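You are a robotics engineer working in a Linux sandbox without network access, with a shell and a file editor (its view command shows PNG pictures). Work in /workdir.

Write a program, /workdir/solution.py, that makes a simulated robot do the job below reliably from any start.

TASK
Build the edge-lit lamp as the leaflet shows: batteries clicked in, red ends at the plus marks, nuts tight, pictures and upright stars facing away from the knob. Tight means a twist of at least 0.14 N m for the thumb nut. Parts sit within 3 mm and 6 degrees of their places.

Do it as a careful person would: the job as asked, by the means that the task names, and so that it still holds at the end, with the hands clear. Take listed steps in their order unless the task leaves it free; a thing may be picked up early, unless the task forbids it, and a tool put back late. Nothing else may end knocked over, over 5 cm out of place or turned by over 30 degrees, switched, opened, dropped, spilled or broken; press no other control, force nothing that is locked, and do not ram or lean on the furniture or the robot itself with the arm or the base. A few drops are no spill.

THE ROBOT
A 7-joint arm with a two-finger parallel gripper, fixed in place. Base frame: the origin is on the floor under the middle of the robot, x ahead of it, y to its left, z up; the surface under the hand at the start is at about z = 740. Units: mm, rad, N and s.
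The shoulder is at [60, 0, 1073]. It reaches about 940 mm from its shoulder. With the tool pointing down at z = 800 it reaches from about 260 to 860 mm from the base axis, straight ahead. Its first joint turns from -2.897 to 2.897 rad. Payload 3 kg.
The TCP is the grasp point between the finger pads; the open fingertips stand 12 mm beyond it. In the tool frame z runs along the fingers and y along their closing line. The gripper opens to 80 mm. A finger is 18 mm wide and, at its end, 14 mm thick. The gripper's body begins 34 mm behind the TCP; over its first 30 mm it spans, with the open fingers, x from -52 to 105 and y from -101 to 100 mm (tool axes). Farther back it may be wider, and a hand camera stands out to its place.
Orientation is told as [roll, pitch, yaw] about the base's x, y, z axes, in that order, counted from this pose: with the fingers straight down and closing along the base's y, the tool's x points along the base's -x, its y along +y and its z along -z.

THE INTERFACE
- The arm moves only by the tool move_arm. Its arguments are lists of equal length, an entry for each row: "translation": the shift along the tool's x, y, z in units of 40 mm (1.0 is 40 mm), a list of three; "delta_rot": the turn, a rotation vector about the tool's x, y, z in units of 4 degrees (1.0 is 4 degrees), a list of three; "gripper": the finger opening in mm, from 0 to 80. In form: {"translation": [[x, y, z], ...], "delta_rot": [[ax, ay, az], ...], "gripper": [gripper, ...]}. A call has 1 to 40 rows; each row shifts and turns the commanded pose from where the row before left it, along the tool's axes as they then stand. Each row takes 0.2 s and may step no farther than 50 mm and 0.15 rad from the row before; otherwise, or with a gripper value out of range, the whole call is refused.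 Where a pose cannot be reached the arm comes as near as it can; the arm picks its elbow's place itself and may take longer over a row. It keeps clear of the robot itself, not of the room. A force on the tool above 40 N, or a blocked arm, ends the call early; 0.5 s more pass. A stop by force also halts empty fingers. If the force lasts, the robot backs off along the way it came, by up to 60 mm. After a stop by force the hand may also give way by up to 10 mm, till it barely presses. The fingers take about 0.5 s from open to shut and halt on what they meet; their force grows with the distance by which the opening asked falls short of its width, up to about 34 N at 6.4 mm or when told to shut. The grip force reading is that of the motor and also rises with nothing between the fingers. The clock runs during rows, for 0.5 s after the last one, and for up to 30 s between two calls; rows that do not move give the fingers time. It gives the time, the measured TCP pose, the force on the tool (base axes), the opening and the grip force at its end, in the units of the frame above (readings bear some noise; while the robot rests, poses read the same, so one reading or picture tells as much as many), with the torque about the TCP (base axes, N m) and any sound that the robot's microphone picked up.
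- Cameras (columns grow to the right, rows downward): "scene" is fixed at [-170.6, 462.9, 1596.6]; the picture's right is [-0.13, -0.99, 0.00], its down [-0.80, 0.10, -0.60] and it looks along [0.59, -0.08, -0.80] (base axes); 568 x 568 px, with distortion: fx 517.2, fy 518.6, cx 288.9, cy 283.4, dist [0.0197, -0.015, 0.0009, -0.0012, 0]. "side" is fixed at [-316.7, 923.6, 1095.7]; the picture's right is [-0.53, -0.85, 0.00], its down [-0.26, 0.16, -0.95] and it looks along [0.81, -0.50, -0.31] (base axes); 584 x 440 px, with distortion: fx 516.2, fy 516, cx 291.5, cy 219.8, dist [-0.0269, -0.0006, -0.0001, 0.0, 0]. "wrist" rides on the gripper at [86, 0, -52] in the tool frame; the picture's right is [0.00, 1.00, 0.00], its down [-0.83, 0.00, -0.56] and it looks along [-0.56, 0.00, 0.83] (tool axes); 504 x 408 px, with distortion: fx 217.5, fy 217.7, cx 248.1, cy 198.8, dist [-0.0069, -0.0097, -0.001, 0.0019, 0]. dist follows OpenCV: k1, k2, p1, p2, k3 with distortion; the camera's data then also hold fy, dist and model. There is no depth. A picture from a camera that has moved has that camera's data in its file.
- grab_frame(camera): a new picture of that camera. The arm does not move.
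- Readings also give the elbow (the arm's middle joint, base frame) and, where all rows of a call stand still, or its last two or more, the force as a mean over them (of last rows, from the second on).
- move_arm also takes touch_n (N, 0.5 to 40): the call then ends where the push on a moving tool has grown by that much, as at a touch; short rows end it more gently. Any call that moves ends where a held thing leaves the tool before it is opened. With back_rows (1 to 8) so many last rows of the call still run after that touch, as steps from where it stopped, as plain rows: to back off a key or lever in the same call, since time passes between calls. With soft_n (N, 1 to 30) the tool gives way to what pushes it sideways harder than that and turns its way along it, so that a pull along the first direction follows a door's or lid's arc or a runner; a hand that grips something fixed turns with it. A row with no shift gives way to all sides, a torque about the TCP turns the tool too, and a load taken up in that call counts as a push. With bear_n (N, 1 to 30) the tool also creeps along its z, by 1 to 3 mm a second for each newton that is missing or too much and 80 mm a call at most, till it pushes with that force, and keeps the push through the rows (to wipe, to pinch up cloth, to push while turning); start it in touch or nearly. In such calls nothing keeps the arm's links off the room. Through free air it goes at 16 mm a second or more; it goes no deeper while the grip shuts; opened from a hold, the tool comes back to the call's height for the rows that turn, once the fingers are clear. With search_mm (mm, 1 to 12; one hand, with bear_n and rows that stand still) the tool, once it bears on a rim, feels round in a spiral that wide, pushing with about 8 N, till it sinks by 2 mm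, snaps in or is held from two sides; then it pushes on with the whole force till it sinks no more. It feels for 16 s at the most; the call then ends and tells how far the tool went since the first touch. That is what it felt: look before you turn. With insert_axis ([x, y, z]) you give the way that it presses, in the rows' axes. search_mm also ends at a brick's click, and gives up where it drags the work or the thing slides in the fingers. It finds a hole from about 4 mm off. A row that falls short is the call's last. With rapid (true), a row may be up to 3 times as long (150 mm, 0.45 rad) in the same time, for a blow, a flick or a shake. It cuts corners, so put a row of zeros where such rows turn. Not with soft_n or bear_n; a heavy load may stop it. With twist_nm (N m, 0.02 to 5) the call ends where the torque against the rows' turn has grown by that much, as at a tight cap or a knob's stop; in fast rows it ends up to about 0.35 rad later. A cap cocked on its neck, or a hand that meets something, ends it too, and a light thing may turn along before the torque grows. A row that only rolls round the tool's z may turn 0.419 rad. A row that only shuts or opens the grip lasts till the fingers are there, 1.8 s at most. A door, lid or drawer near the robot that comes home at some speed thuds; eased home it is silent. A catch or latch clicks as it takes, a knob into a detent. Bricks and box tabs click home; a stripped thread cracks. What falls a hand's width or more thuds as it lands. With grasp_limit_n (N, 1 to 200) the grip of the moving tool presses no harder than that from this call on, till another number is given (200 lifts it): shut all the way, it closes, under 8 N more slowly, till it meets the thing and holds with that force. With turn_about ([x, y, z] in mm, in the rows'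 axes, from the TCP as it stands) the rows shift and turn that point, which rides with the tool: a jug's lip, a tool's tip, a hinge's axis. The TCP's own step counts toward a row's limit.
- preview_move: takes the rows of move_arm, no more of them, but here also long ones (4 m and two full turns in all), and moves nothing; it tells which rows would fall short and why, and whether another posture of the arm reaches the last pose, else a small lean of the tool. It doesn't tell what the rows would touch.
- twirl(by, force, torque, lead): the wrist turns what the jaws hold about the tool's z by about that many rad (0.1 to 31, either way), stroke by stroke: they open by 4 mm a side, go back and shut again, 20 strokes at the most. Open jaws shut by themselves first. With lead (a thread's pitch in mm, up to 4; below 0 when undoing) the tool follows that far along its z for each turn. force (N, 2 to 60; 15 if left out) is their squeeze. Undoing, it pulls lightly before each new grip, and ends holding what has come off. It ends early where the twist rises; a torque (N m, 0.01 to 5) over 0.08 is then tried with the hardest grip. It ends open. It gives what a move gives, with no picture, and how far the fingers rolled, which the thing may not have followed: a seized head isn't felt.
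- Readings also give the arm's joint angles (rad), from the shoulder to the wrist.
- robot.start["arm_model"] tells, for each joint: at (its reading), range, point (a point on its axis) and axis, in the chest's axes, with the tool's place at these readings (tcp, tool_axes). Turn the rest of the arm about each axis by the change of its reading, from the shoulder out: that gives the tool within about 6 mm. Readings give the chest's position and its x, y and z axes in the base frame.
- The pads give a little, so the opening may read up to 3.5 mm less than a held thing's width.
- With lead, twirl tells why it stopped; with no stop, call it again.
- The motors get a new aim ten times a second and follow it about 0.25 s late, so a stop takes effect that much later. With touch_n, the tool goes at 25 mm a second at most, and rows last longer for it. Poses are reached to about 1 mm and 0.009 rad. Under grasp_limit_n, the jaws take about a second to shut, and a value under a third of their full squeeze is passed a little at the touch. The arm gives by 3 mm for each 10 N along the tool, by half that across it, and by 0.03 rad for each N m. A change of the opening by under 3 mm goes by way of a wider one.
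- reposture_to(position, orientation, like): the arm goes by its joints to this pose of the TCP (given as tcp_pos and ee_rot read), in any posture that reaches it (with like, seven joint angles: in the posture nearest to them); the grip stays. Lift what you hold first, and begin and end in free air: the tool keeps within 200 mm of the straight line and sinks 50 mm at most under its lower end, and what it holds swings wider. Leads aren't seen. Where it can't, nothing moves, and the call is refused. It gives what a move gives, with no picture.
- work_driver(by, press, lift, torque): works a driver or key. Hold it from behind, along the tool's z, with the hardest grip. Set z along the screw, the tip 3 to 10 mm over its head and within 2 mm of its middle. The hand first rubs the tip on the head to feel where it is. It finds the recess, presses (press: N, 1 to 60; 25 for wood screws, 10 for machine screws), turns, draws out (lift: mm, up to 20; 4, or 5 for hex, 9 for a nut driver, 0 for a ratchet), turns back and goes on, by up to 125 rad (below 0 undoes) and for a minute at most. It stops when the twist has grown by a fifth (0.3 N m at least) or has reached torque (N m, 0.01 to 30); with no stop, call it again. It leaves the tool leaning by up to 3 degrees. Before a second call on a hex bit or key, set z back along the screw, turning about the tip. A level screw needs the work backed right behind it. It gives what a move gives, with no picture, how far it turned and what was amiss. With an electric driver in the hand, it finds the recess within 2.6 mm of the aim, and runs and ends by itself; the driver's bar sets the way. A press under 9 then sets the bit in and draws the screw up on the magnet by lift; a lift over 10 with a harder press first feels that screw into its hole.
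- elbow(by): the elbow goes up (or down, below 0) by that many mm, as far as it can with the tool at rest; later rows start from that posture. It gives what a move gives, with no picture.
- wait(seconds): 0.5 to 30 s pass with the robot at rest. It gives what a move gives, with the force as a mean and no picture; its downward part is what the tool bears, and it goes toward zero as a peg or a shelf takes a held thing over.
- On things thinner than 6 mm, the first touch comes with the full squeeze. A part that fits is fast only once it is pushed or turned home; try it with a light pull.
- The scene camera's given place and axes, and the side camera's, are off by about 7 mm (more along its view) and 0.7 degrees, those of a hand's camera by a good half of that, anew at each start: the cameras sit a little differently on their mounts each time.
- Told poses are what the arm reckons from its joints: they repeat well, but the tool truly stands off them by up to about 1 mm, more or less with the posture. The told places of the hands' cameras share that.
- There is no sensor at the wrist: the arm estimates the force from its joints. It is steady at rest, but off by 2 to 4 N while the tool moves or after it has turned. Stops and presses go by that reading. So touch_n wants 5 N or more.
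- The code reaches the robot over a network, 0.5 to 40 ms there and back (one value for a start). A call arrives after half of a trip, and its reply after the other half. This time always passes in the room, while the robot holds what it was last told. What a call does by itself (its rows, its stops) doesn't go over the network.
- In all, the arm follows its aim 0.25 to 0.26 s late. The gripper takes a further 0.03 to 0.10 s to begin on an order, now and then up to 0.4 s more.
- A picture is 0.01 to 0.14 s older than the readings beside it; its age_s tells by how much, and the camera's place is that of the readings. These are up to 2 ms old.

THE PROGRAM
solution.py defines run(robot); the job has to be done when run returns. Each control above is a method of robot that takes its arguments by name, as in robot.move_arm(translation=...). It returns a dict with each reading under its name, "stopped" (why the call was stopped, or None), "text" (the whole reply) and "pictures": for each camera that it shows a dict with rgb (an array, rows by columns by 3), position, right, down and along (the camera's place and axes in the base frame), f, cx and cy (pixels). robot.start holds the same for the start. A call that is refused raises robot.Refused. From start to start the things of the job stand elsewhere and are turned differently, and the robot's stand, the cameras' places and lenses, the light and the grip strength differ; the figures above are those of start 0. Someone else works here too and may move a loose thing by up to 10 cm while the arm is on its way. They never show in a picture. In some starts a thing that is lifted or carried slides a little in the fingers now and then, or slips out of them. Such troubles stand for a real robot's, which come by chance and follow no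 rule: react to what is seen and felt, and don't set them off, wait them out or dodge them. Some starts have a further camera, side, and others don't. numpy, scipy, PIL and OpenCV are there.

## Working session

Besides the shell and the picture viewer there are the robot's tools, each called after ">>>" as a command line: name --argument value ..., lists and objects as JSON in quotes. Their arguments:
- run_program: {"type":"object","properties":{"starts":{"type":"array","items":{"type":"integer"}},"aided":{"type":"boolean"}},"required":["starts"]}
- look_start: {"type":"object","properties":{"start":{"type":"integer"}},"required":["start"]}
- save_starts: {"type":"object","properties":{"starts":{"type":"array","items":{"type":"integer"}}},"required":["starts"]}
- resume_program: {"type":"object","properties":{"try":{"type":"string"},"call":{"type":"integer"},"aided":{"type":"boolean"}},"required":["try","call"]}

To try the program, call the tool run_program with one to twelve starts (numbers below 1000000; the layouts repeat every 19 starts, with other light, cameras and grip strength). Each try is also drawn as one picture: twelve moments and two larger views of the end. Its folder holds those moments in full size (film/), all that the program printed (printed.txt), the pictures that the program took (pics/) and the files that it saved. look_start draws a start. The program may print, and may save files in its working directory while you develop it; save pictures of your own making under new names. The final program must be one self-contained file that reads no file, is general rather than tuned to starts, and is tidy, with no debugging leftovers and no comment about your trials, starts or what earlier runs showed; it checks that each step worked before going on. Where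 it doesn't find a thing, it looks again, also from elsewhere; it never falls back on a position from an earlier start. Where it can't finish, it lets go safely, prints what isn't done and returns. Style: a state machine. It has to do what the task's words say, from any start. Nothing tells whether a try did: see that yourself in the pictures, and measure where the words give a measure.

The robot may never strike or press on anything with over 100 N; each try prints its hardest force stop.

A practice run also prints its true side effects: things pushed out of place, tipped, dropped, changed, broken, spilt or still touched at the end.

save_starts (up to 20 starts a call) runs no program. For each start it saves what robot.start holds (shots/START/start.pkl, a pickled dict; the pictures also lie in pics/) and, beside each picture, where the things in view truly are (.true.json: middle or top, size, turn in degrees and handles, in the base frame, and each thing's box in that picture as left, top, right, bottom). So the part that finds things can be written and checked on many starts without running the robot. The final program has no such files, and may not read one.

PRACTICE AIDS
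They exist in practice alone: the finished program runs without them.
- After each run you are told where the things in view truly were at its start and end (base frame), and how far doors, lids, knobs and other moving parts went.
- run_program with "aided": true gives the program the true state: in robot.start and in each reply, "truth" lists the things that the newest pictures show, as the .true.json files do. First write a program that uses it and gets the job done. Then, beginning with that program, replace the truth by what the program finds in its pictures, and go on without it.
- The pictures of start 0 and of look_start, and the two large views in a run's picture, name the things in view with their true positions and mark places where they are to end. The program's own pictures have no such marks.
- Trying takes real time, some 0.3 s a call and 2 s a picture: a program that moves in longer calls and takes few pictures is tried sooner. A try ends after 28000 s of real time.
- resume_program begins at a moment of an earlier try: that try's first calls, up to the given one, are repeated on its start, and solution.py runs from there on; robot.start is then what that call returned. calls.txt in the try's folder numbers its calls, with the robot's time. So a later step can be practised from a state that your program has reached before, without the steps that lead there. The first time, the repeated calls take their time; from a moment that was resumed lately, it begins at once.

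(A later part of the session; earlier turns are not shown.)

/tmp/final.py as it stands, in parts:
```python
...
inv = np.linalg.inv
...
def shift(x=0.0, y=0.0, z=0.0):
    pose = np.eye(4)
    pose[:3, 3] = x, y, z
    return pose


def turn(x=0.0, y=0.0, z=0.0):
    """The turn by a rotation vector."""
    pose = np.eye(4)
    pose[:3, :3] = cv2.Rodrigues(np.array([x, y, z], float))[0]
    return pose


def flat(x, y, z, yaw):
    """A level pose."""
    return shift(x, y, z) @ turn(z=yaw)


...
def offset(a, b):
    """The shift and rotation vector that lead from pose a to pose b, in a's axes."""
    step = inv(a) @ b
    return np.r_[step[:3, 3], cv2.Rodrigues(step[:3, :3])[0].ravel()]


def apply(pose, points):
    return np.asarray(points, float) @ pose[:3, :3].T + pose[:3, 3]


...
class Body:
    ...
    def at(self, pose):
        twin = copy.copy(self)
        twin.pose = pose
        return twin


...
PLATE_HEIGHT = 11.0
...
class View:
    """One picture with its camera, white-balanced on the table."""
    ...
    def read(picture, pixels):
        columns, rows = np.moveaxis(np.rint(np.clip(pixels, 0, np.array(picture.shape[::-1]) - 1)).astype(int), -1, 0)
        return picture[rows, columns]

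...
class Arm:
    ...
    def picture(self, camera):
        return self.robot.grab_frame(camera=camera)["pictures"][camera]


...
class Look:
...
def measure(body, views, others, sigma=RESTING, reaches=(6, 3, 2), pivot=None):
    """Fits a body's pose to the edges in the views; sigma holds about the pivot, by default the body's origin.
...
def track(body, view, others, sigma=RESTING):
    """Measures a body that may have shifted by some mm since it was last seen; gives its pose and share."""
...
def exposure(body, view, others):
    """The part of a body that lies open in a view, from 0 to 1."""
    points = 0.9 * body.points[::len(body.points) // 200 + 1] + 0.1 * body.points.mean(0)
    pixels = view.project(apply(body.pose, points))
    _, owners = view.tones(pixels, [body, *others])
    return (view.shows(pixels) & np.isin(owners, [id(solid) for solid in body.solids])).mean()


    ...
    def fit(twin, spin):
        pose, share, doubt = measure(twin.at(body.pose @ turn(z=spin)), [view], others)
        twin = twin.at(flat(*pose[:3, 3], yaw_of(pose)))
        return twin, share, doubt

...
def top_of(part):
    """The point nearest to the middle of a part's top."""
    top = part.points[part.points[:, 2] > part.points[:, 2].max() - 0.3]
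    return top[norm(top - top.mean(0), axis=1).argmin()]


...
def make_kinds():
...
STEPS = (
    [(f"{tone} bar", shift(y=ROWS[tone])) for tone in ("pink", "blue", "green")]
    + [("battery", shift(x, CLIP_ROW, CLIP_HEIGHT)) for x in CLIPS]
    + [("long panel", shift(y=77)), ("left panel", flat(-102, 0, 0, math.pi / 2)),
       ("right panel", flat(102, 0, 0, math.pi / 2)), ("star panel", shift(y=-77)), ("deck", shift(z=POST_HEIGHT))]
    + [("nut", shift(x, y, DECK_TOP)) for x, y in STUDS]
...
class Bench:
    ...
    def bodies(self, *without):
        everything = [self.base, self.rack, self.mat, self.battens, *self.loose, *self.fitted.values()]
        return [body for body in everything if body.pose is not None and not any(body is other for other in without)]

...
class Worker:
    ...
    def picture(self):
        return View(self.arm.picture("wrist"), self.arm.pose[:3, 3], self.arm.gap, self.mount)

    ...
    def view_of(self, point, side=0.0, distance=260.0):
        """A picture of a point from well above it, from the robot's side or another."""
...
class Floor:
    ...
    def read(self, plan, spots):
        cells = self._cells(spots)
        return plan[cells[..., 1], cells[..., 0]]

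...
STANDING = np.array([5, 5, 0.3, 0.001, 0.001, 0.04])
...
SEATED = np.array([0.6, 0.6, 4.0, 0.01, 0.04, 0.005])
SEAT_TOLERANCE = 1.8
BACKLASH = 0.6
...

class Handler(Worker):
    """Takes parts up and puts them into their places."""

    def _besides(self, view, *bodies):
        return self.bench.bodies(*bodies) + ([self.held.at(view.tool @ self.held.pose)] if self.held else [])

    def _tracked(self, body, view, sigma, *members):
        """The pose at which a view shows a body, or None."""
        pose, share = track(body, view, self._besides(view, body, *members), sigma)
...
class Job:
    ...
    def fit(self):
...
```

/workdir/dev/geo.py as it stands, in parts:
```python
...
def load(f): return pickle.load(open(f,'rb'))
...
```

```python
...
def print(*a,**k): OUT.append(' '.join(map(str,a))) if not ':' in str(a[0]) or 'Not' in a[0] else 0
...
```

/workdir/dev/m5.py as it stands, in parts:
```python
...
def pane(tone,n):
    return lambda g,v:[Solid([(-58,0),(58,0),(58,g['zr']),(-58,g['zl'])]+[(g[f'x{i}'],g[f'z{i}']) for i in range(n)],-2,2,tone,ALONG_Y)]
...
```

View /tmp/nuts.png

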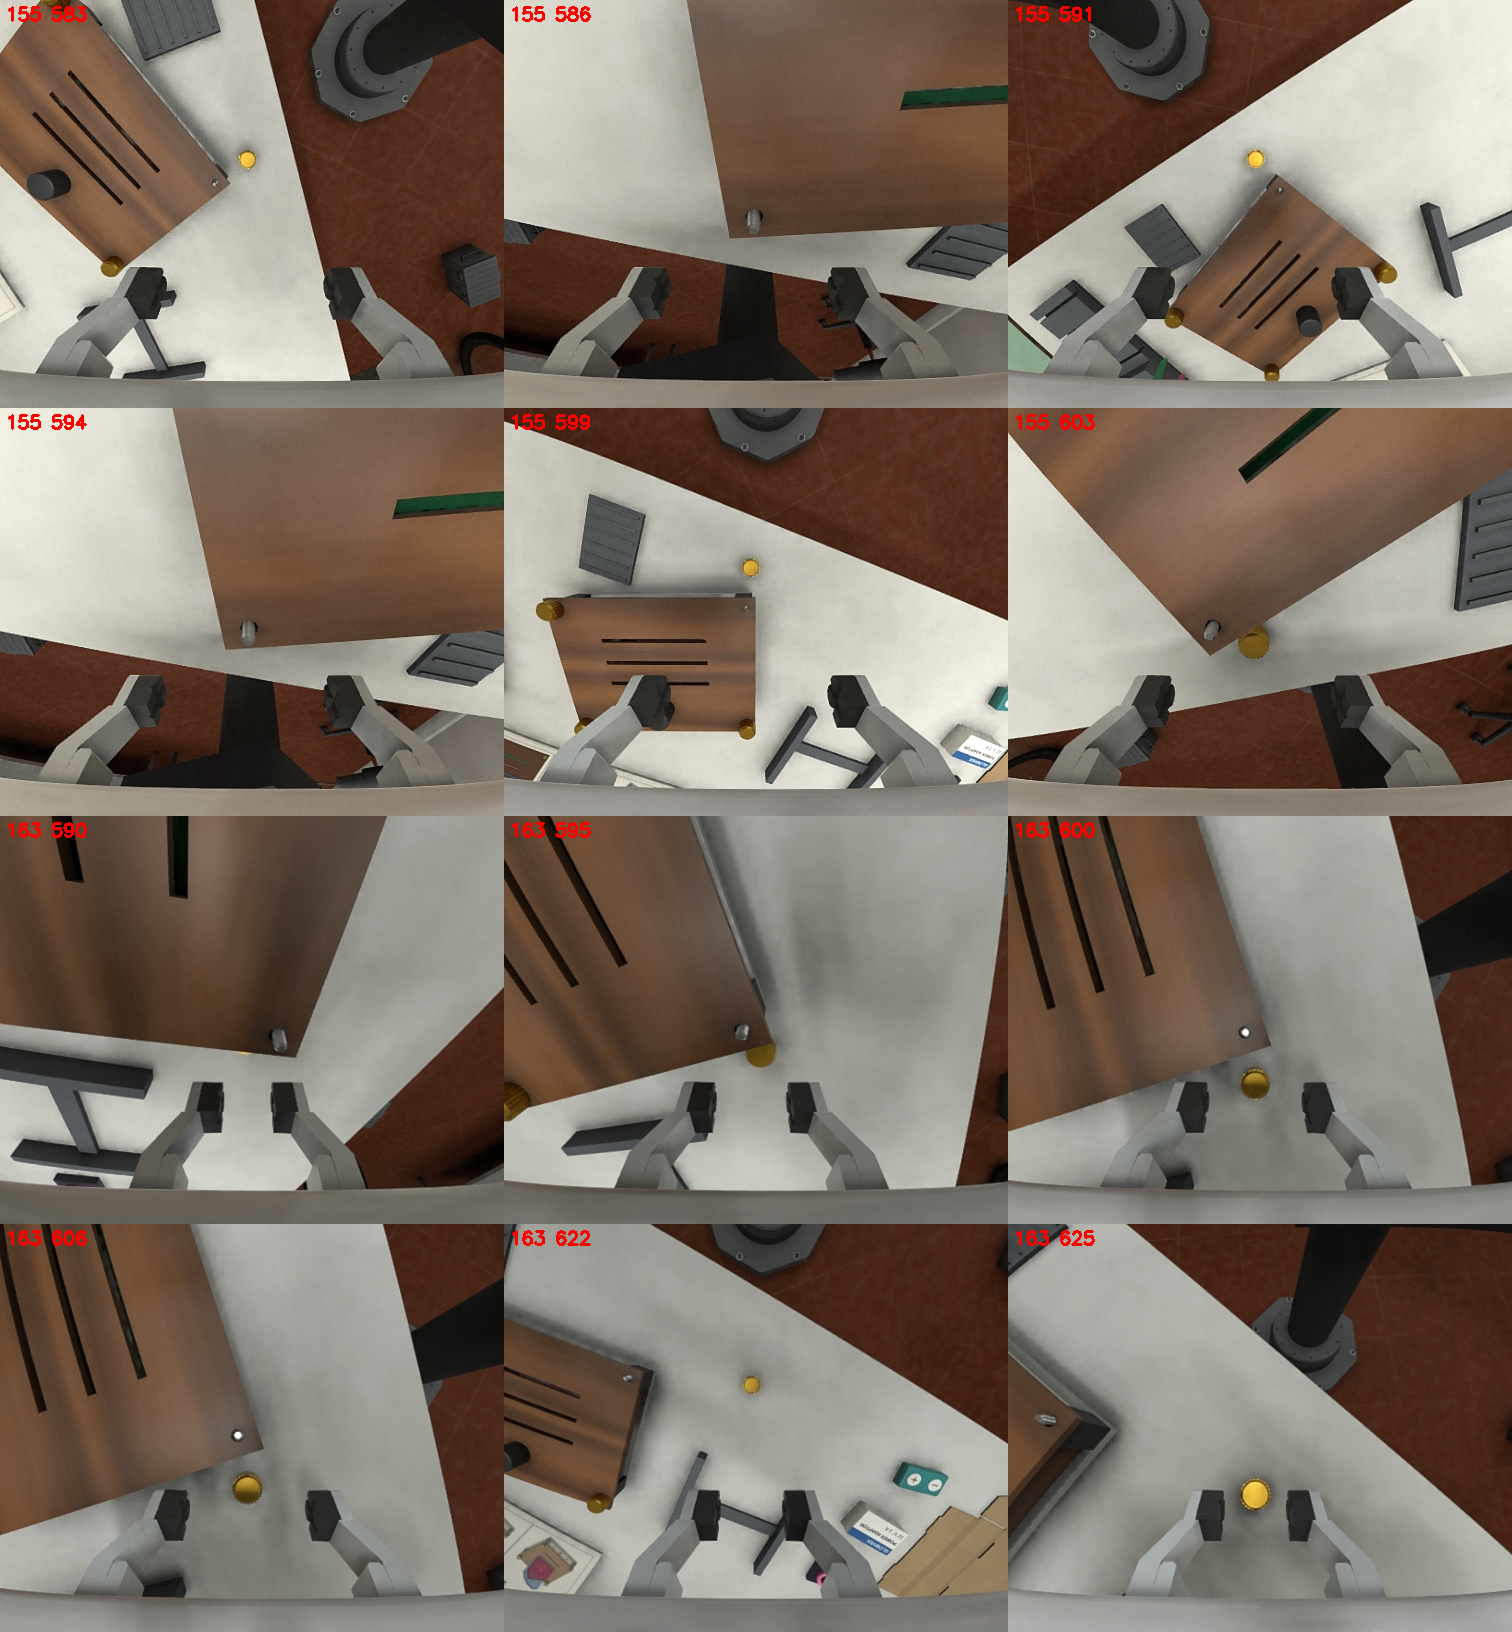

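```bash
cd /workdir; for d in runs/036_start*; do echo $d $(stat -c %y $d/pics/$(ls $d/pics | head -1) | cut -c12-19) $(stat -c %y $d/film.png | cut -c12-19); done; nproc; sed -n '809,813p;920,942p;954,1016p;1319,1331p;1405,1450p' /tmp/final.py; grep -n "^HOVER\|^NUT_FACE" /tmp/final.py; grep -n "pane" /tmp/final.py | sed -n 1,14p; awk '$1>600' runs/036_start170/calls.txt | awk '{printf "%s:%s:%s ", $1,$2,substr($4,1,4)}'; python - <<'E'
import cv2,glob,numpy as np
fs=sorted(glob.glob(f'runs/036_start170/pics/*_wrist.png'))[-12:]
ims=[cv2.putText(cv2.imread(f),f'{f[-13:-10]}',(5,20),0,.6,(0,0,255),2) for f in fs]
cv2.imwrite('/tmp/p.png',np.vstack([np.hstack(ims[i:i+4]) for i in (0,4,8)]))
E
```

```text
runs/036_start152 00:00:00 00:00:00
runs/036_start154 00:00:00 00:00:00
runs/036_start155 00:00:00 00:00:00
runs/036_start157 00:00:00 00:00:00
runs/036_start159 00:00:00 00:00:00
runs/036_start163 00:00:00 00:00:00
runs/036_start164 00:00:00 00:00:00
runs/036_start166 00:00:00 00:00:00
runs/036_start168 00:00:00 00:00:00
runs/036_start170 00:00:00 00:00:00
2
def upside_down(nut, view, presumed):
    """Whether a standing nut has its bore on top, which shows as a play of light on an otherwise plain face."""
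    light = view.colours(view.project(apply(nut.pose, NUT_FACE))).sum(-1)
    return np.ptp(light) > (0.3 if presumed else 0.8) * light.mean()

        grips.append(Grip(abs(x) / 80 + abs(lean) + 2 * hidden, 4, pose))
    return grips


def pane_grips(tone):
    corners = np.array(PANE_TOPS[tone], float)
    spots = np.vstack([corners, (corners[1:] + corners[:-1]) / 2])
    inward = unit((0, corners[:, 1].mean() - 40) - spots)
    leans = (0, 0.3, 0.55, 0.66, 0.75, -0.3, -0.55, -0.66, -0.75, -0.85, -0.95, -1.15)
    return [Grip(abs(x) / 60 + abs(lean) + (10 - depth) / 6, 4, hand_at((x, 0, z), yaw, lean))
            for depth in (10, 4) for (x, z), yaw, lean in product(spots + depth * inward, SIDES, leans)]


def deck_grips():
    return [Grip(2 * abs(lean) + 1 + math.sin(yaw), 28, reaching_down(*KNOB, DECK_THICKNESS + 2, yaw, lean))
            for yaw, lean in product(turns(24), (0, -0.2, -0.35, -0.5, -0.65))]


def nut_grips():
    return [Grip(3 * abs(lean), 21, reaching_down(0, 0, 3, yaw, lean), direct=lean == 0)
            for yaw, lean in product(turns(12), (0, -0.25, -0.45, -0.65))]


def top_of(part):
    """The point nearest to the middle of a part's top."""
    top = part.points[part.points[:, 2] > part.points[:, 2].max() - 0.3]
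    return top[norm(top - top.mean(0), axis=1).argmin()]


def presses(x, y, z):
    """Places for the shut fingers just above a point."""
    return [Grip(abs(math.cos(yaw)), 0, reaching_down(x, y, z + PRESS_HOVER, yaw, 0)) for yaw in turns(8)]


BEHIND_GREEN_PANE = [grip for y, tips in product((62, 67), (48, 58)) for grip in pushes(y, tips, 30, (0.2, 0.35, 0.5))]
BEFORE_RACK_STEP = pushes(6, 15, 50, (0.0, 0.15, 0.3))
BEYOND_DECK_SLOT = pushes(ROWS["green"] + 3, DECK_THICKNESS - 3, 0, (0.65,))[1:]


class Kind(Body):
    """A kind of part. It lies with its origin at rest above the table, and goes in by depth, one of its ends first."""

    def __init__(self, name, solids, grips, depth, flips, ends=(), look=None, rest=0.0, count=1):
        super().__init__(name, solids)
        self.grips, self.flips = sorted(grips, key=lambda grip: grip.cost), flips
        self.ends, self.look, self.rest, self.count = ends, look, rest, count
        self.release, self.rise = RELEASES.get(name, (np.eye(4), 0.0))
        self.depth = depth - self.release[2, 3]
        self.leans = LEANS.get(name.split()[-1], [np.eye(4)])
        self.place, self.spins, self.slack = np.eye(4), [0.0], 0.0

    def askew(self, lean, draws):
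        """Whether a lean in its seat is too much to leave. The limit for a pane eases with each draw that it took."""
        along, aside, _ = np.abs(apply(lean, (0, 0, self.corners[:, 2].max() / 2)))
        roll = abs(offset(np.eye(4), lean)[3])
        if self.name.endswith("pane"):
            return roll > 0.035 + 0.001 * draws or aside > 1.0 and math.hypot(along, aside) > 1.55 + 0.07 * draws
        return len(self.leans) > 1 and (aside > 2.0 or roll > 0.1)

    def posture(self, roll, better, turning, spins, slack=0.0):
        """Adds a way of lying. With the turning grips, the part can be set down within a slack of the better one."""
        low, high = apply(roll, self.corners).min(0), apply(roll, self.corners).max(0)
        place = shift(*(low + high) / [-2, -2, np.inf] - low * UP) @ roll
        twin = Kind(self.name, [solid.placed(place) for solid in self.solids],
                    turning(place) + plain_grips(*high - low), 0, [np.eye(4)] if slack else self.flips, look=self.look)
        twin.place, twin.better, twin.spins, twin.slack = place, better, turns(spins), slack
        self.postures = twin.postures = self.postures or [self]
        self.postures.append(twin)
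        return twin

    def lies_like(self, other):
        return self.solids is other.solids and (len(self.spins) == 1 or self.pose[:3, 0] @ other.pose[:3, 0] > 0.9)

    def turned(self, spot):
        """The poses in which to let go of a toppled part, so that it comes to lie in the better posture at a spot."""
        poses = [spot @ turn(x=self.slack) @ self.better.place @ flip @ inv(self.place) for flip in self.flips]
        return [raised(pose, spot[2, 3] - apply(pose, self.corners)[:, 2].min()) for pose in poses]

    def settled(self, pose):
        """The part as it comes to lie when let go at a pose."""
        if self.better is None or pose[2, 2] > 0.9:
            return self.at(pose)
        level = max((pose @ self.place @ flip @ inv(self.better.place) for flip in self.flips), key=lambda p: p[2, 2])
        return self.better.at(flat(*level[:2, 3], apply(pose, self.corners)[:, 2].min(), yaw_of(level)))


    def view_of(self, point, side=0.0, distance=260.0):
        """A picture of a point from well above it, from the robot's side or another."""
        cloud, yaws = self.bench.cloud(), self.chain.bearing(point) + side + np.array([0, 0.5, -0.5])
        for lift, yaw, lean in product((0, 45, 90, 150), yaws, (-0.3, -0.1, 0.1, 0.3)):
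            tool = hand_at((0, 0, 0), yaw, lean)
            tool[:3, 3] = point - apply(tool @ MOUNT, (0, -0.2 * distance, distance))
            tool = raised(tool, lift + max(0.0, self.bench.table + 175 - tool[2, 3]))
            joints = self.chain.solve(tool) if self.chain.stretch(tool) < FULL_STRETCH - 10 else None
            if joints is not None and self._free_room(joints, cloud) > 14:
                self.travel(tool)
                return self.picture()
        raise Setback("there is no place to look from")

def strain(bench, tool, gap, cloud, least, leeway=35.0):
    """How awkward it is to come straight down to a tool pose; infinite where that can't be done."""
    chain, poses = bench.chain, [raised(tool, height) for height in (0, 12, 28, HOVER)]
    slack = FULL_STRETCH - max(map(chain.stretch, poses))
    if slack < 0 or bench.overreach(bench.hand_points(tool, gap)) > leeway:
        return math.inf
    near = cloud[norm(cloud - tool[:3, 3], axis=1) < 330]
    finger_room, palm_room = np.min([bench.room(pose, gap, near) for pose in poses], 0)
    joints = chain.solve(tool, 0.16) if finger_room > least and palm_room > 2 else None
    arm_room = -1 if joints is None else bench.arm_room(joints, cloud)
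    if arm_room < 0:
        return math.inf
    return sum(2 * max(0.0, 1 - room / ample) ** 2
               for room, ample in ((finger_room, 3), (palm_room, 7), (palm_room, 14), (arm_room, 20), (slack, 12)))


def pick_strain(bench, part, grip, cloud):
    """The strain of a pick, and the opening to come down with."""
    tool, points = part.pose @ grip.pick, apply(part.pose, part.points)
    if PALM.at(tool).distance(points) < 4:
        return math.inf, None
    for spare, extra in ((14, 0.0), (9, 0.3), (5, 1.0)):
        cost = strain(bench, tool, min(80.0, grip.span + spare), cloud, 0.3, max(35.0, bench.overreach(points)))
        if cost < math.inf:
            jostles = not grip.direct and part.at(tool @ inv(grip.hold)).distance(cloud) < 0
            return cost + extra + 3 * jostles, grip.span + spare
    return math.inf, None


def best_plan(bench, parts, goals, direct=True, clutter=np.zeros((0, 3))):
    """The easiest way to bring one of the parts to one of the goals, or None."""
    best = None
    for part in parts:
        cloud = np.vstack([bench.cloud(part), clutter])
        above = cloud[cloud[:, 2] > apply(part.pose, part.corners)[:, 2].min() + 1.5]
        for grip in part.grips:
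            if best and grip.cost >= best.cost - 0.1:
                break
            cost, opening = pick_strain(bench, part, grip, above) if grip.direct or not direct else (math.inf, None)
            for goal in goals:
                if grip.cost + cost < (best.cost - 0.1 if best else math.inf):
                    total = grip.cost + cost + strain(bench, goal @ grip.hold, grip.width, cloud, 0.0)
                    if total < (best.cost if best else math.inf):
                        best = Plan(part, grip, opening, goal, total)
    return best

750:NUT_FACE = np.vstack([(0, 0, 14), ring(0, 0, 14, 2.2), ring(0, 0, 14, 4.5)])
1394:HOVER = 45.0
233:PANELS = {"left panel": (141, "print"), "right panel": (141, "print"),
234:          "long panel": (191, "print"), "star panel": (191, "birch")}
238:RACK_SLOTS = {"left panel": -132.0, "right panel": -88.0, "long panel": -44.0, "star panel": 0.0,
239:              "green pane": 44.0, "pink pane": 88.0, "blue pane": 132.0}
272:def panel_solids(length, tone):
288:def pane_solids(tone):
726:def rack_look(with_panels):
731:        ("pink", slot("pink pane", (24, 0, 45), (88, 78))), ("green", slot("green pane", range(-50, 51, 20), (40, 50))),
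732:        ("blue", slot("blue pane", range(-45, 31, 15), (118, 136))),
733:        ("not green", slot("green pane", (-66, 66), (40, 52))), ("not blue", slot("blue pane", (-66, 66), (105, 115))),
734:        ("not blue", slot("blue pane", (-30, 0), 162)),
735:    ] + [("print", np.vstack([slot("left panel", (-62, 0, 62), 26), slot("right panel", (-62, 0, 62), 26),
736:                              slot("long panel", (-88, 0, 88), 26)]))] * with_panels, turns(90), 4.0)
913:def panel_grips(length):
601:1619.7:move 602:1619.8:grab 603:1628.5:move 604:1633.0:move 605:1634.1:move 606:1634.8:move 607:1636.5:move 608:1637.6:move 609:1638.8:move 610:1641.6:repo 611:1642.5:move 612:1642.5:grab 613:1646.2:repo 614:1647.1:move 615:1647.1:grab 616:1648.9:move 617:1652.1:move 618:1656.0:move 619:1657.3:move 620:1658.4:move 621:1660.6:repo 622:1661.5:move 623:1661.5:grab 624:1665.2:repo 625:1666.1:move 626:1666.1:grab 627:1667.7:move 628:1670.9:move 629:1672.3:move 630:1674.8:move 631:1677.1:repo 632:1679.7:move 633:1679.7:grab 634:1681.5:move 635:1683.2:move 636:1684.3:move 637:1685.5:move 638:1687.0:move 639:1688.0:move 640:1688.8:repo 641:1690.5:move 642:1690.5:grab 643:1691.4:move 644:1693.5:move 645:1694.2:move 646:1695.1:move 647:1695.1:grab 648:1703.8:move 649:1708.3:move 650:1709.5:move 651:1710.4:move 652:1711.7:move 653:1713.2:move 654:1715.6:repo 655:1716.5:move 656:1716.5:grab 657:1721.7:repo 658:1723.8:move 659:1723.8:grab 660:1726.1:move 661:1727.8:move 662:1728.9:move 663:1730.0:move 664:1731.7:move 665:1733.6:move 666:1735.1:repo 667:1738.8:move 668:1738.8:grab 669:1739.7:move 670:1742.1:move 671:1742.8:move 672:1743.7:move 673:1743.7:grab 674:1752.4:move 675:1756.5:move 676:1759.0:move 677:1760.1:move 678:1761.2:move 679:1762.7:move 680:1764.5:repo 681:1765.4:move 682:1765.4:grab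 683:1768.9:repo 684:1769.8:move 685:1769.8:grab 686:1771.4:move 687:1774.6:move 688:1775.9:move 689:1778.5:move 690:1780.8:repo 691:1783.3:move 692:1783.3:grab 693:1784.9:move 694:1786.7:move 695:1787.8:move 696:1788.7:move 697:1790.2:move 698:1791.2:move 699:1792.0:repo 700:1793.7:move 701:1793.7:grab 702:1794.5:move 703:1796.7:move 704:1797.4:move 705:1798.4:move 706:1798.4:grab 707:1807.2:move 708:1811.8:move 709:1812.9:move 710:1813.8:move 711:1814.9:move 712:1816.4:move 713:1818.7:repo 714:1819.6:move 715:1819.7:grab 716:1822.3:move 
```

View /tmp/p.png

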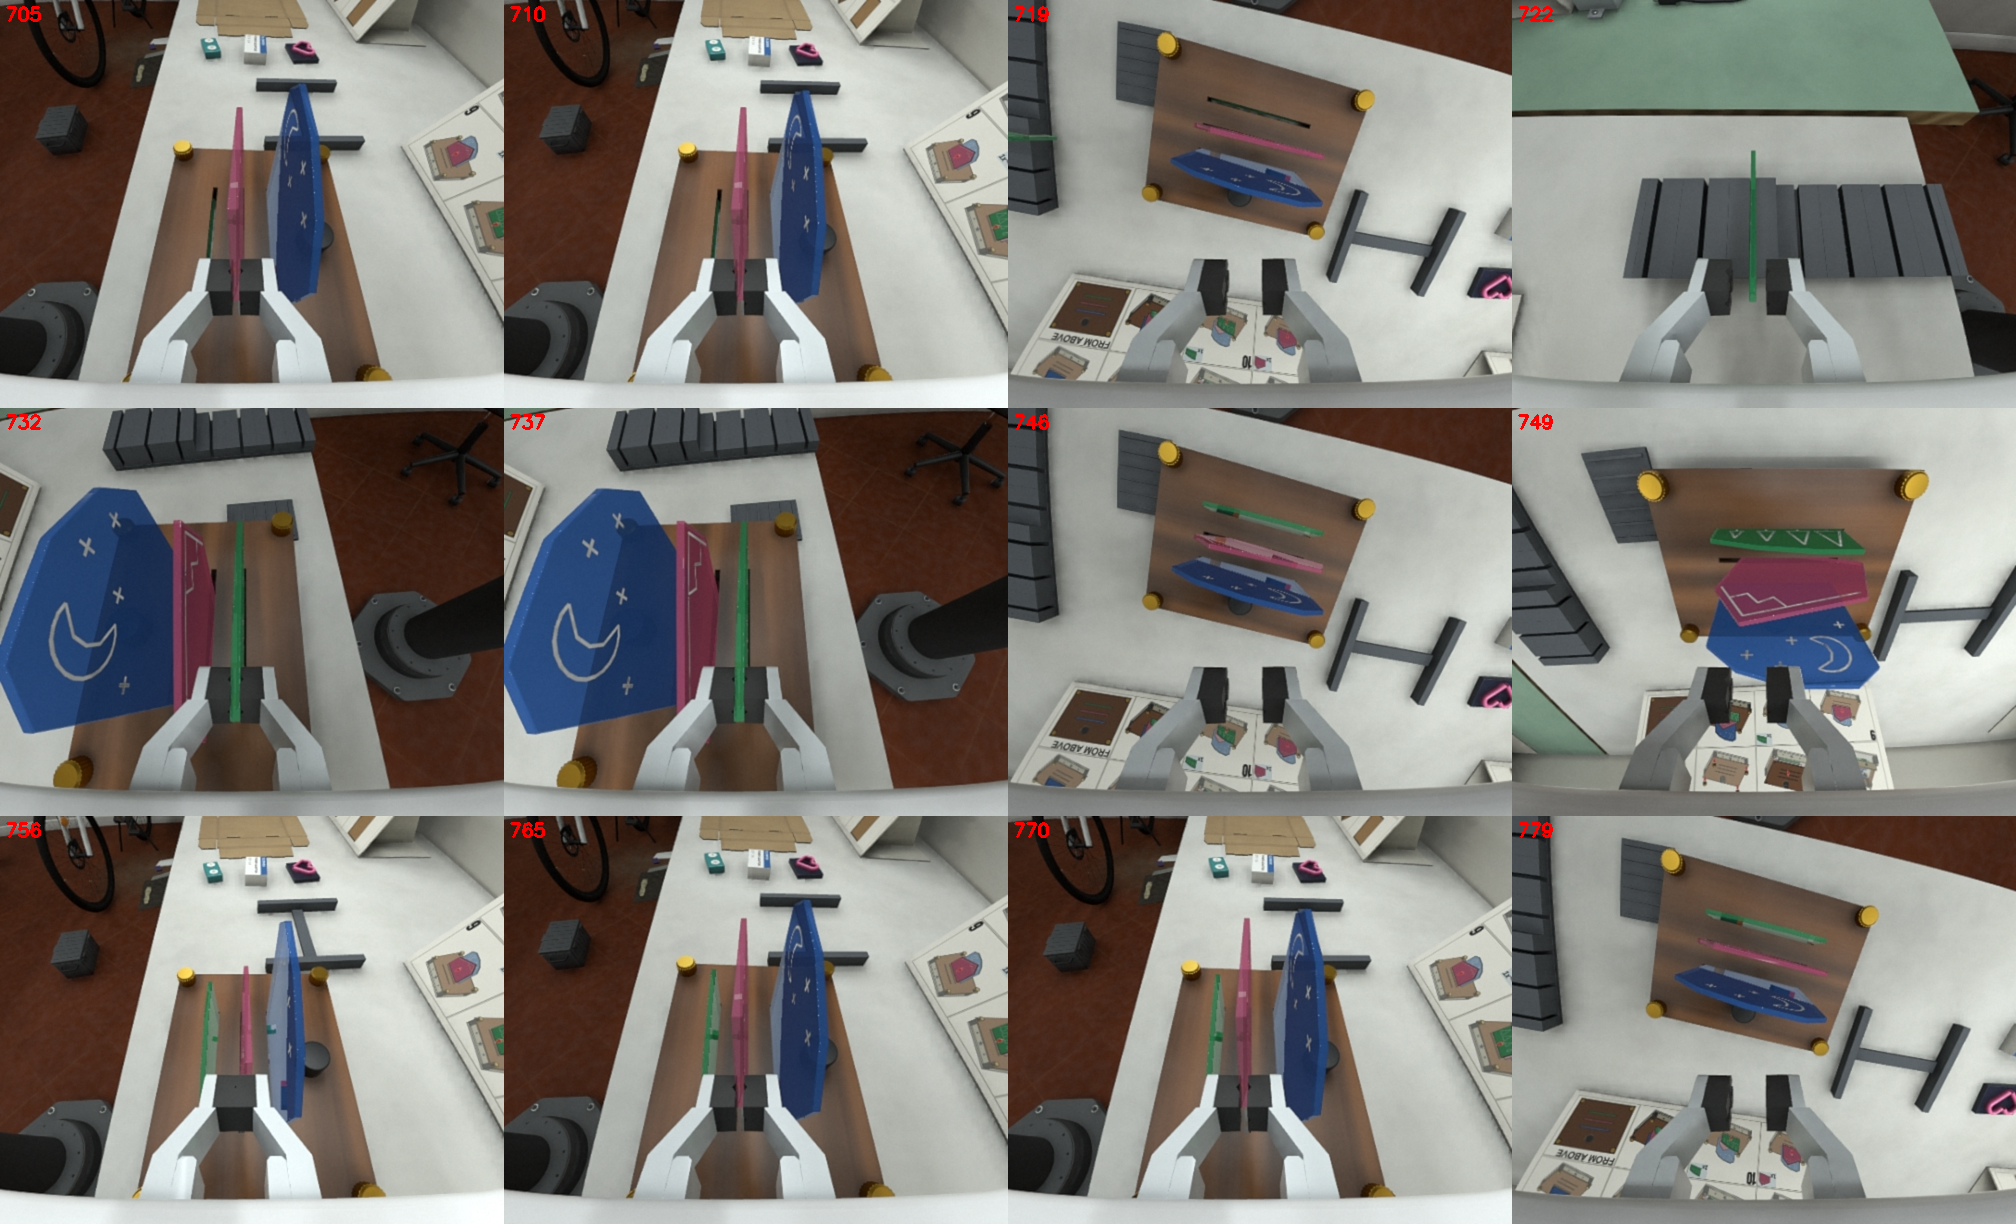

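```bash
cd /workdir; sed -n '286,300p;1111,1140p;1262,1265p;1700,1713p;1875,1891p' /tmp/final.py; grep -n -A6 "^LEANS\|^PANE_TOPS\|^RELEASES\|^STEPS\|^ROWS" /tmp/final.py | cut -c1-150; grep -n -A22 "^class View" /tmp/final.py; grep -n "def approach\|def press\|MOST_SETBACKS,\|def lean_of" src/*.py; grep -n -A32 "def press(self):" src/*.py | grep -n note
```

```text
def pane_solids(tone):
    return [Solid([(-58, 0), (58, 0), *PANE_TOPS[tone]], -2, 2, tone, ALONG_Y, 1.3)]


def rack_solids():
    return [box((-45, 45), (-150, 22), (-RACK_FLOOR, 12), "grey"), box((-45, 45), (22, 150), (-RACK_FLOOR, 28), "grey")]


def mat_solids():
    return [box((-32, 32), (-43, 43), (0, MAT_THICKNESS), "grey")]


@lru_cache(maxsize=None)
    def bodies(self, *without):
        everything = [self.base, self.rack, self.mat, self.battens, *self.loose, *self.fitted.values()]
        return [body for body in everything if body.pose is not None and not any(body is other for other in without)]

    def cloud(self, *without):
        return np.vstack([np.zeros((0, 3))] + [apply(body.pose, body.points) for body in self.bodies(*without)])

    def named(self, name):
        return [part for part in self.loose if part.name == name]

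    def racked(self):
        return [part for part in self.loose if part.name in RACK_SLOTS
                and (part.pose is None or norm((part.pose - self.slot(part.name))[:2, 3]) < 15)]

    def slot(self, name):
        return self.rack.pose @ shift(self.slides[name], RACK_SLOTS[name])

    def remove(self, part):
        self.loose = [other for other in self.loose if other is not part]
        self.fitted = {step: other for step, other in self.fitted.items() if other is not part}

    def missing(self, name):
        fitted = sum(part.name == name for part in self.fitted.values())
        return self.kinds[name].count - fitted - len(self.named(name))

    def lamp(self):
        """What shows of the lamp from above: its deck once that is on, and its base until then."""
        return next((part for part in self.fitted.values() if part.name == "deck"), self.base)

    def move_lamp(self, pose):
    def picture(self):
        return View(self.arm.picture("wrist"), self.arm.pose[:3, 3], self.arm.gap, self.mount)

    def go(self, *goals, **options):
    def look_at_lamp(self):
        """Finds the lamp anew from above, and gives the picture."""
        bench = self.bench
        for side, distance in ((0.0, 230.0), (0.9, 300.0), (-0.9, 300.0)):
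            lamp = bench.lamp()
            view = self.view_of(lamp.pose[:3, 3] + 30 * UP, side, distance)
            if self.sight(bench.base, view):
                return view
            look = BASE_LOOK if lamp is bench.base else DECK_LOOK
            for found in bench.search(lamp, look, lamp.pose[2, 3], [view], near=lamp.pose[:3, 3]):
                bench.move_lamp(found.pose)
                return view
        raise Setback("the lamp was not found")

    def align(self, seat, suspect):
        """Brings the held part over its seat in the lamp, by what the camera shows of both."""
        height = self.held.depth + 9
        self.travel(raised(self._tool_for(seat), height))
        for look in range(3):
            view = self.picture()
            if not self.sight(self.bench.base, view):
                raise Setback("the lamp is not where it was")
            if look == 0 and self.held.name.endswith("pane"):
                self.level(raised(self._tool_for(shift(y=-7) @ seat), self.held.depth), height=9, depth=7, force=14)
            else:
                self.sight_held(view, suspect and look == 0)
            hover = raised(self._tool_for(seat), height)
            if size_of(offset(self.arm.aim, hover)) < 2.5:
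                return
            self.go(hover, rest=1, speed=50)

223:ROWS = {"blue": 16.0, "pink": -12.0, "green": -40.0}
224-CLIPS = (-57.0, 0.0, 57.0)
225-CLIP_ROW, CLIP_HEIGHT = 48.0, 10.8
226-STUDS = [(-103.0, 78.0), (103.0, 78.0), (103.0, -78.0), (-103.0, -78.0)]
227-KNOB = (0.0, 52.0)
228:PANE_TOPS = {
229-    "blue": [(-58, 138), (-40, 152), (0, 152), (35, 140), (58, 118)],
230-    "pink": [(-58, 62), (24, 118), (58, 85.3)],
231-    "green": [(-58, 80), (-25, 80), (20, 70.5), (58, 55)],
232-}
233-PANELS = {"left panel": (141, "print"), "right panel": (141, "print"),
234-          "long panel": (191, "print"), "star panel": (191, "birch")}
--
1065:STEPS = (
1066-    [(f"{tone} bar", shift(y=ROWS[tone])) for tone in ("pink", "blue", "green")]
1067-    + [("battery", shift(x, CLIP_ROW, CLIP_HEIGHT)) for x in CLIPS]
1068-    + [("long panel", shift(y=77)), ("left panel", flat(-102, 0, 0, math.pi / 2)),
1069-       ("right panel", flat(102, 0, 0, math.pi / 2)), ("star panel", shift(y=-77)), ("deck", shift(z=POST_HEIGHT))]
1070-    + [("nut", shift(x, y, DECK_TOP)) for x, y in STUDS]
1071-    + [(f"{tone} pane", shift(0, ROWS[tone], GROOVE_FLOOR)) for tone in ("blue", "pink", "green")]
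--
1075:RELEASES = {
1076-    "blue bar": (shift(0, -0.55, 1.4) @ turn(x=-0.2), 2.5), "green bar": (shift(0, 0.55, 1.4) @ turn(x=0.2), 2.5),
1077-    "pink pane": (shift(0, 0.6, 13) @ turn(x=0.055), 0.0), "green pane": (shift(0, 0.5, 9) @ turn(x=0.04), 0.0),
1078-}
1079-# How a part may stand in its seat: a bar can wedge between its walls, and a pane leans within the play of its slot.
1080:LEANS = {"bar": [np.eye(4)] + [shift(0, side * 0.84, 2) @ turn(x=side * 0.29) for side in (-1, 1)],
1081-         "pane": [shift(z=10) @ turn(x=roll) @ shift(z=-10) for roll in sorted(0.037 * np.arange(-5, 6), key=abs)]}
1082-
1083-
1084-# ---------------------------------------------------------------------------- the bench
1085-
1086-# The leaflet leans back from beyond this distance from the shoulder.
--
1993:STEPS_BEFORE_PANELS = len(ROWS) + len(CLIPS)
1994-# Limits for each of the leaflet's steps.
1995-MOST_SETBACKS, MOST_CHOICES, MOST_STRAIGHTENINGS, MOST_REGRIPS = 12, 30, 18, 10
1996-# A part that is straightened again is pressed and drawn with more effort, in so many grades.
1997-EFFORTS = 4
1998-# Where to aim beside a seat, by the number of times that the part has not gone in.
1999-DITHERS = ((0, 0), (0, 0), (2, 0), (-2, 0), (0, 1.5), (0, -1.5))
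336:class View:
337-    """One picture with its camera, white-balanced on the table."""
338-
339-    def __init__(self, picture, tool=None, gap=80.0, mount=MOUNT):
340-        self.focal = np.array([picture["f"], picture["fy"]], float)
341-        self.centre = np.array([picture["cx"], picture["cy"]], float)
342-        self.dist = np.array(picture["dist"], float)
343-        self.pose = np.eye(4)
344-        self.pose[:3] = np.array([picture[key] for key in ("right", "down", "along", "position")], float).T
345-        left, _, right = np.linalg.svd(self.pose[:3, :3])
346-        self.pose[:3, :3] = left @ right
347-        self.tool = None
348-        rgb = np.asarray(picture["rgb"], np.float32)
349-        self.clear = np.zeros(rgb.shape[:2], bool)
350-        self.clear[2:-2, 2:-2] = True
351-        if tool is not None:
352-            self.tool = self.pose @ inv(MOUNT)
353-            self.tool[:3, 3] = tool
354-            self.pose = self.tool @ mount
355-            self.clear &= ~self._hand_mask(gap)
356-        self.rgb = rgb / self._white(rgb[self.clear][::15])
357-        self._likeness = {}
358-
src/g_kinds.py:116:def presses(x, y, z):
src/k_handler.py:123:    def lean_of(self, part, view):
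src/k_handler.py:155:    def approach(self, body, grip, opening, height):
src/k_handler.py:218:    def press(self, part, lean=np.eye(4), effort=0):
src/l_job.py:10:MOST_SETBACKS, MOST_CHOICES, MOST_STRAIGHTENINGS, MOST_REGRIPS = 12, 30, 18, 10
src/l_job.py:352:    def press(self):
6:src/l_job.py-357-        note(' PROUD', part.name, proud)
```

```bash
cd /workdir && cp -r src src_036 && sed -n '856,870p' /tmp/final.py && grep -n "higher(" src/*.py && python - <<'E'
import re
def sub(f,a,b):
    s=open(f).read(); assert s.count(a)==1,(f,a,s.count(a)); open(f,'w').write(s.replace(a,b))
H='src/k_handler.py'; J='src/l_job.py'
sub(H,'''class Handler(Worker):''','''def cocked(pane, view, others):
    """How a view of its face shows a pane to be turned in its slot, with one end up; None if it doesn't show that."""
    fits = []
    for end, pitch, inward in product((-58, 58), (0.08, 0.16, 0.24, 0.32, 0.4), (0, 8, 16)):
        guess = shift(end - np.sign(end) * inward) @ turn(y=np.sign(end) * pitch) @ shift(-end)
        fits.append(measure(pane.at(pane.pose @ guess), [view], others, COCKED, (8, 4, 2))[:2])
    pose, share = max(fits, key=lambda fit: fit[1])
    return inv(pane.pose) @ pose if share > 0.55 else None


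class Handler(Worker):''')
sub(H,'''SEAT_TOLERANCE = 1.8''','''COCKED = np.array([8.0, 0.6, 8.0, 0.03, 0.1, 0.005])
SEAT_TOLERANCE = 1.8''')
sub(H,'''    def approach(self, body, grip, opening, height):''','''    def _open_view(self, body):
        """A picture from where the hand is or, if other things hide a small loose part from there, from above."""
        bench, view = self.bench, self.picture()
        if body in bench.loose and body.look and body.name != "deck":
            least = 0.9 if body.name == "nut" else 0.4
            for side in (0.0, 0.9, -0.9):
                if exposure(body, view, bench.bodies(body)) >= least * exposure(body, view, []):
                    break
                view = self.view_of(body.pose[:3, 3], side, 220.0)
        return view

    def approach(self, body, grip, opening, height):''')
s=open(H).read(); i=s.index('def approach'); print(s[i:i+1100])
E
cat > dev/ck.py <<'E'
import sys,json,time,cv2,numpy as np
exec(open('/tmp/f.py').read())
def view(s,n):
    p=json.load(open(f'runs/036_start{s}/pics/{n}_wrist.json')); p['rgb']=cv2.imread(f'runs/036_start{s}/pics/{n}_wrist.png')[...,::-1]
    return View(p)
K=make_kinds()
if not isinstance(K,dict): K={k.name:k for k in K}
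def lamp(x,y,yaw,v):
    b=flat(x,y,740+PLATE_HEIGHT,np.radians(yaw)); seat=dict(STEPS)
    pose,share=track(K['deck'].at(b@seat['deck']),v,[],STANDING); b=pose@inv(seat['deck']); print('deck',share,b[:3,3].round(1))
    return b,{n:K[n].at(b@seat[n]) for n in ('deck','blue pane','pink pane','green pane')}
v=view(170,749); b,P=lamp(434,555.5,-48,v)
for n in ('pink pane','green pane','blue pane'):
    t=time.time(); c=cocked(P[n],v,[p for k,p in P.items() if k!=n])
    print(n,time.time()-t,None if c is None else (offset(np.eye(4),c).round(2),apply(P[n].pose@c,(0,0,59)).round(1),(apply(c,top_of(P[n]))-top_of(P[n])).round(1)))
E
./final.sh /tmp/f.py && timeout 100 python dev/ck.py
```

```text
class Grip:
    """The tool's pose on a part as it holds, and as it picks; only a direct grip can fit the part."""

    def __init__(self, cost, width, hold, skew=0.0, direct=True, roll=0.0):
        self.cost, self.width, self.hold, self.direct = cost, width, hold, direct
        self.span = width / math.cos(skew) + 19 * abs(math.tan(skew)) / hold[2, 2] ** 2 + 12 * abs(roll)
        tips = apply(hold, (0, 0, FINGERTIP))
        lifted = tips + (width / 2 + 19) * abs(roll) * UP
        self.pick = shift(*lifted) @ turn(z=skew) @ turn(x=roll) @ shift(*-tips) @ hold

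    def higher(self, height):
        twin = copy.copy(self)
        twin.pick = raised(self.pick, height)
        return twin

src/g_kinds.py:22:    def higher(self, height):
src/l_job.py:380:        self.plan.grip = self.plan.grip.higher(proud)
def approach(self, body, grip, opening, height):
        """Has a close look at a body, and brings the fingers to a height over their place; gives that place."""
        bench, tool = self.bench, body.pose @ grip.pick
        sheets = bench.racked() if body in (bench.rack, *bench.racked()) else []
        tops = [apply(sheet.pose, sheet.corners)[:, 2].max() for sheet in sheets]
        hover = raised(tool, max(HOVER, max(tops, default=0) + 20 - tool[2, 3]))
        self.travel(hover)
        if not self.sight(body, self.picture()):
            raise Setback(f"the {body.name} is not where it was")
        tool, self.arm.opening = body.pose @ grip.pick, opening
        self.go(raised(tool, hover[2, 3] - tool[2, 3]), raised(tool, height), speed=SAFE_DESCENT, rest=1)
        return tool

    def come_down(self, body, grip, opening):
        """Brings the open fingers down to their place at a body; gives that place."""
        arm, tool = self.arm, self.approach(body, grip, opening, 22)
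        arm.feel(-19 * UP, speed=18)
        arm.feel((tool[2, 3] - arm.aim[2, 3]) * UP, speed=6)
     
2454 /tmp/f.py
deck 0.49849397590361444 [434.6 546.2 750.7]
pink pane 0.7377057075500488 (array([-26.34,   0.19,  16.73,  -0.03,   0.29,  -0.  ]), array([421. , 546.9, 835.5]), array([6.3, 4. , 5. ]))
green pane 0.7209198474884033 (array([ 0.09, -0.13, -0.98, -0.01, -0.  , -0.  ]), array([404.8, 520. , 820.3]), array([-0.2,  0.5, -1.1]))
blue pane 0.8248169422149658 (array([-0.96,  0.3 ,  0.16, -0.  , -0.01, -0.  ]), array([446.1, 558. , 821.3]), array([-1.8,  0.6,  0.1]))
```

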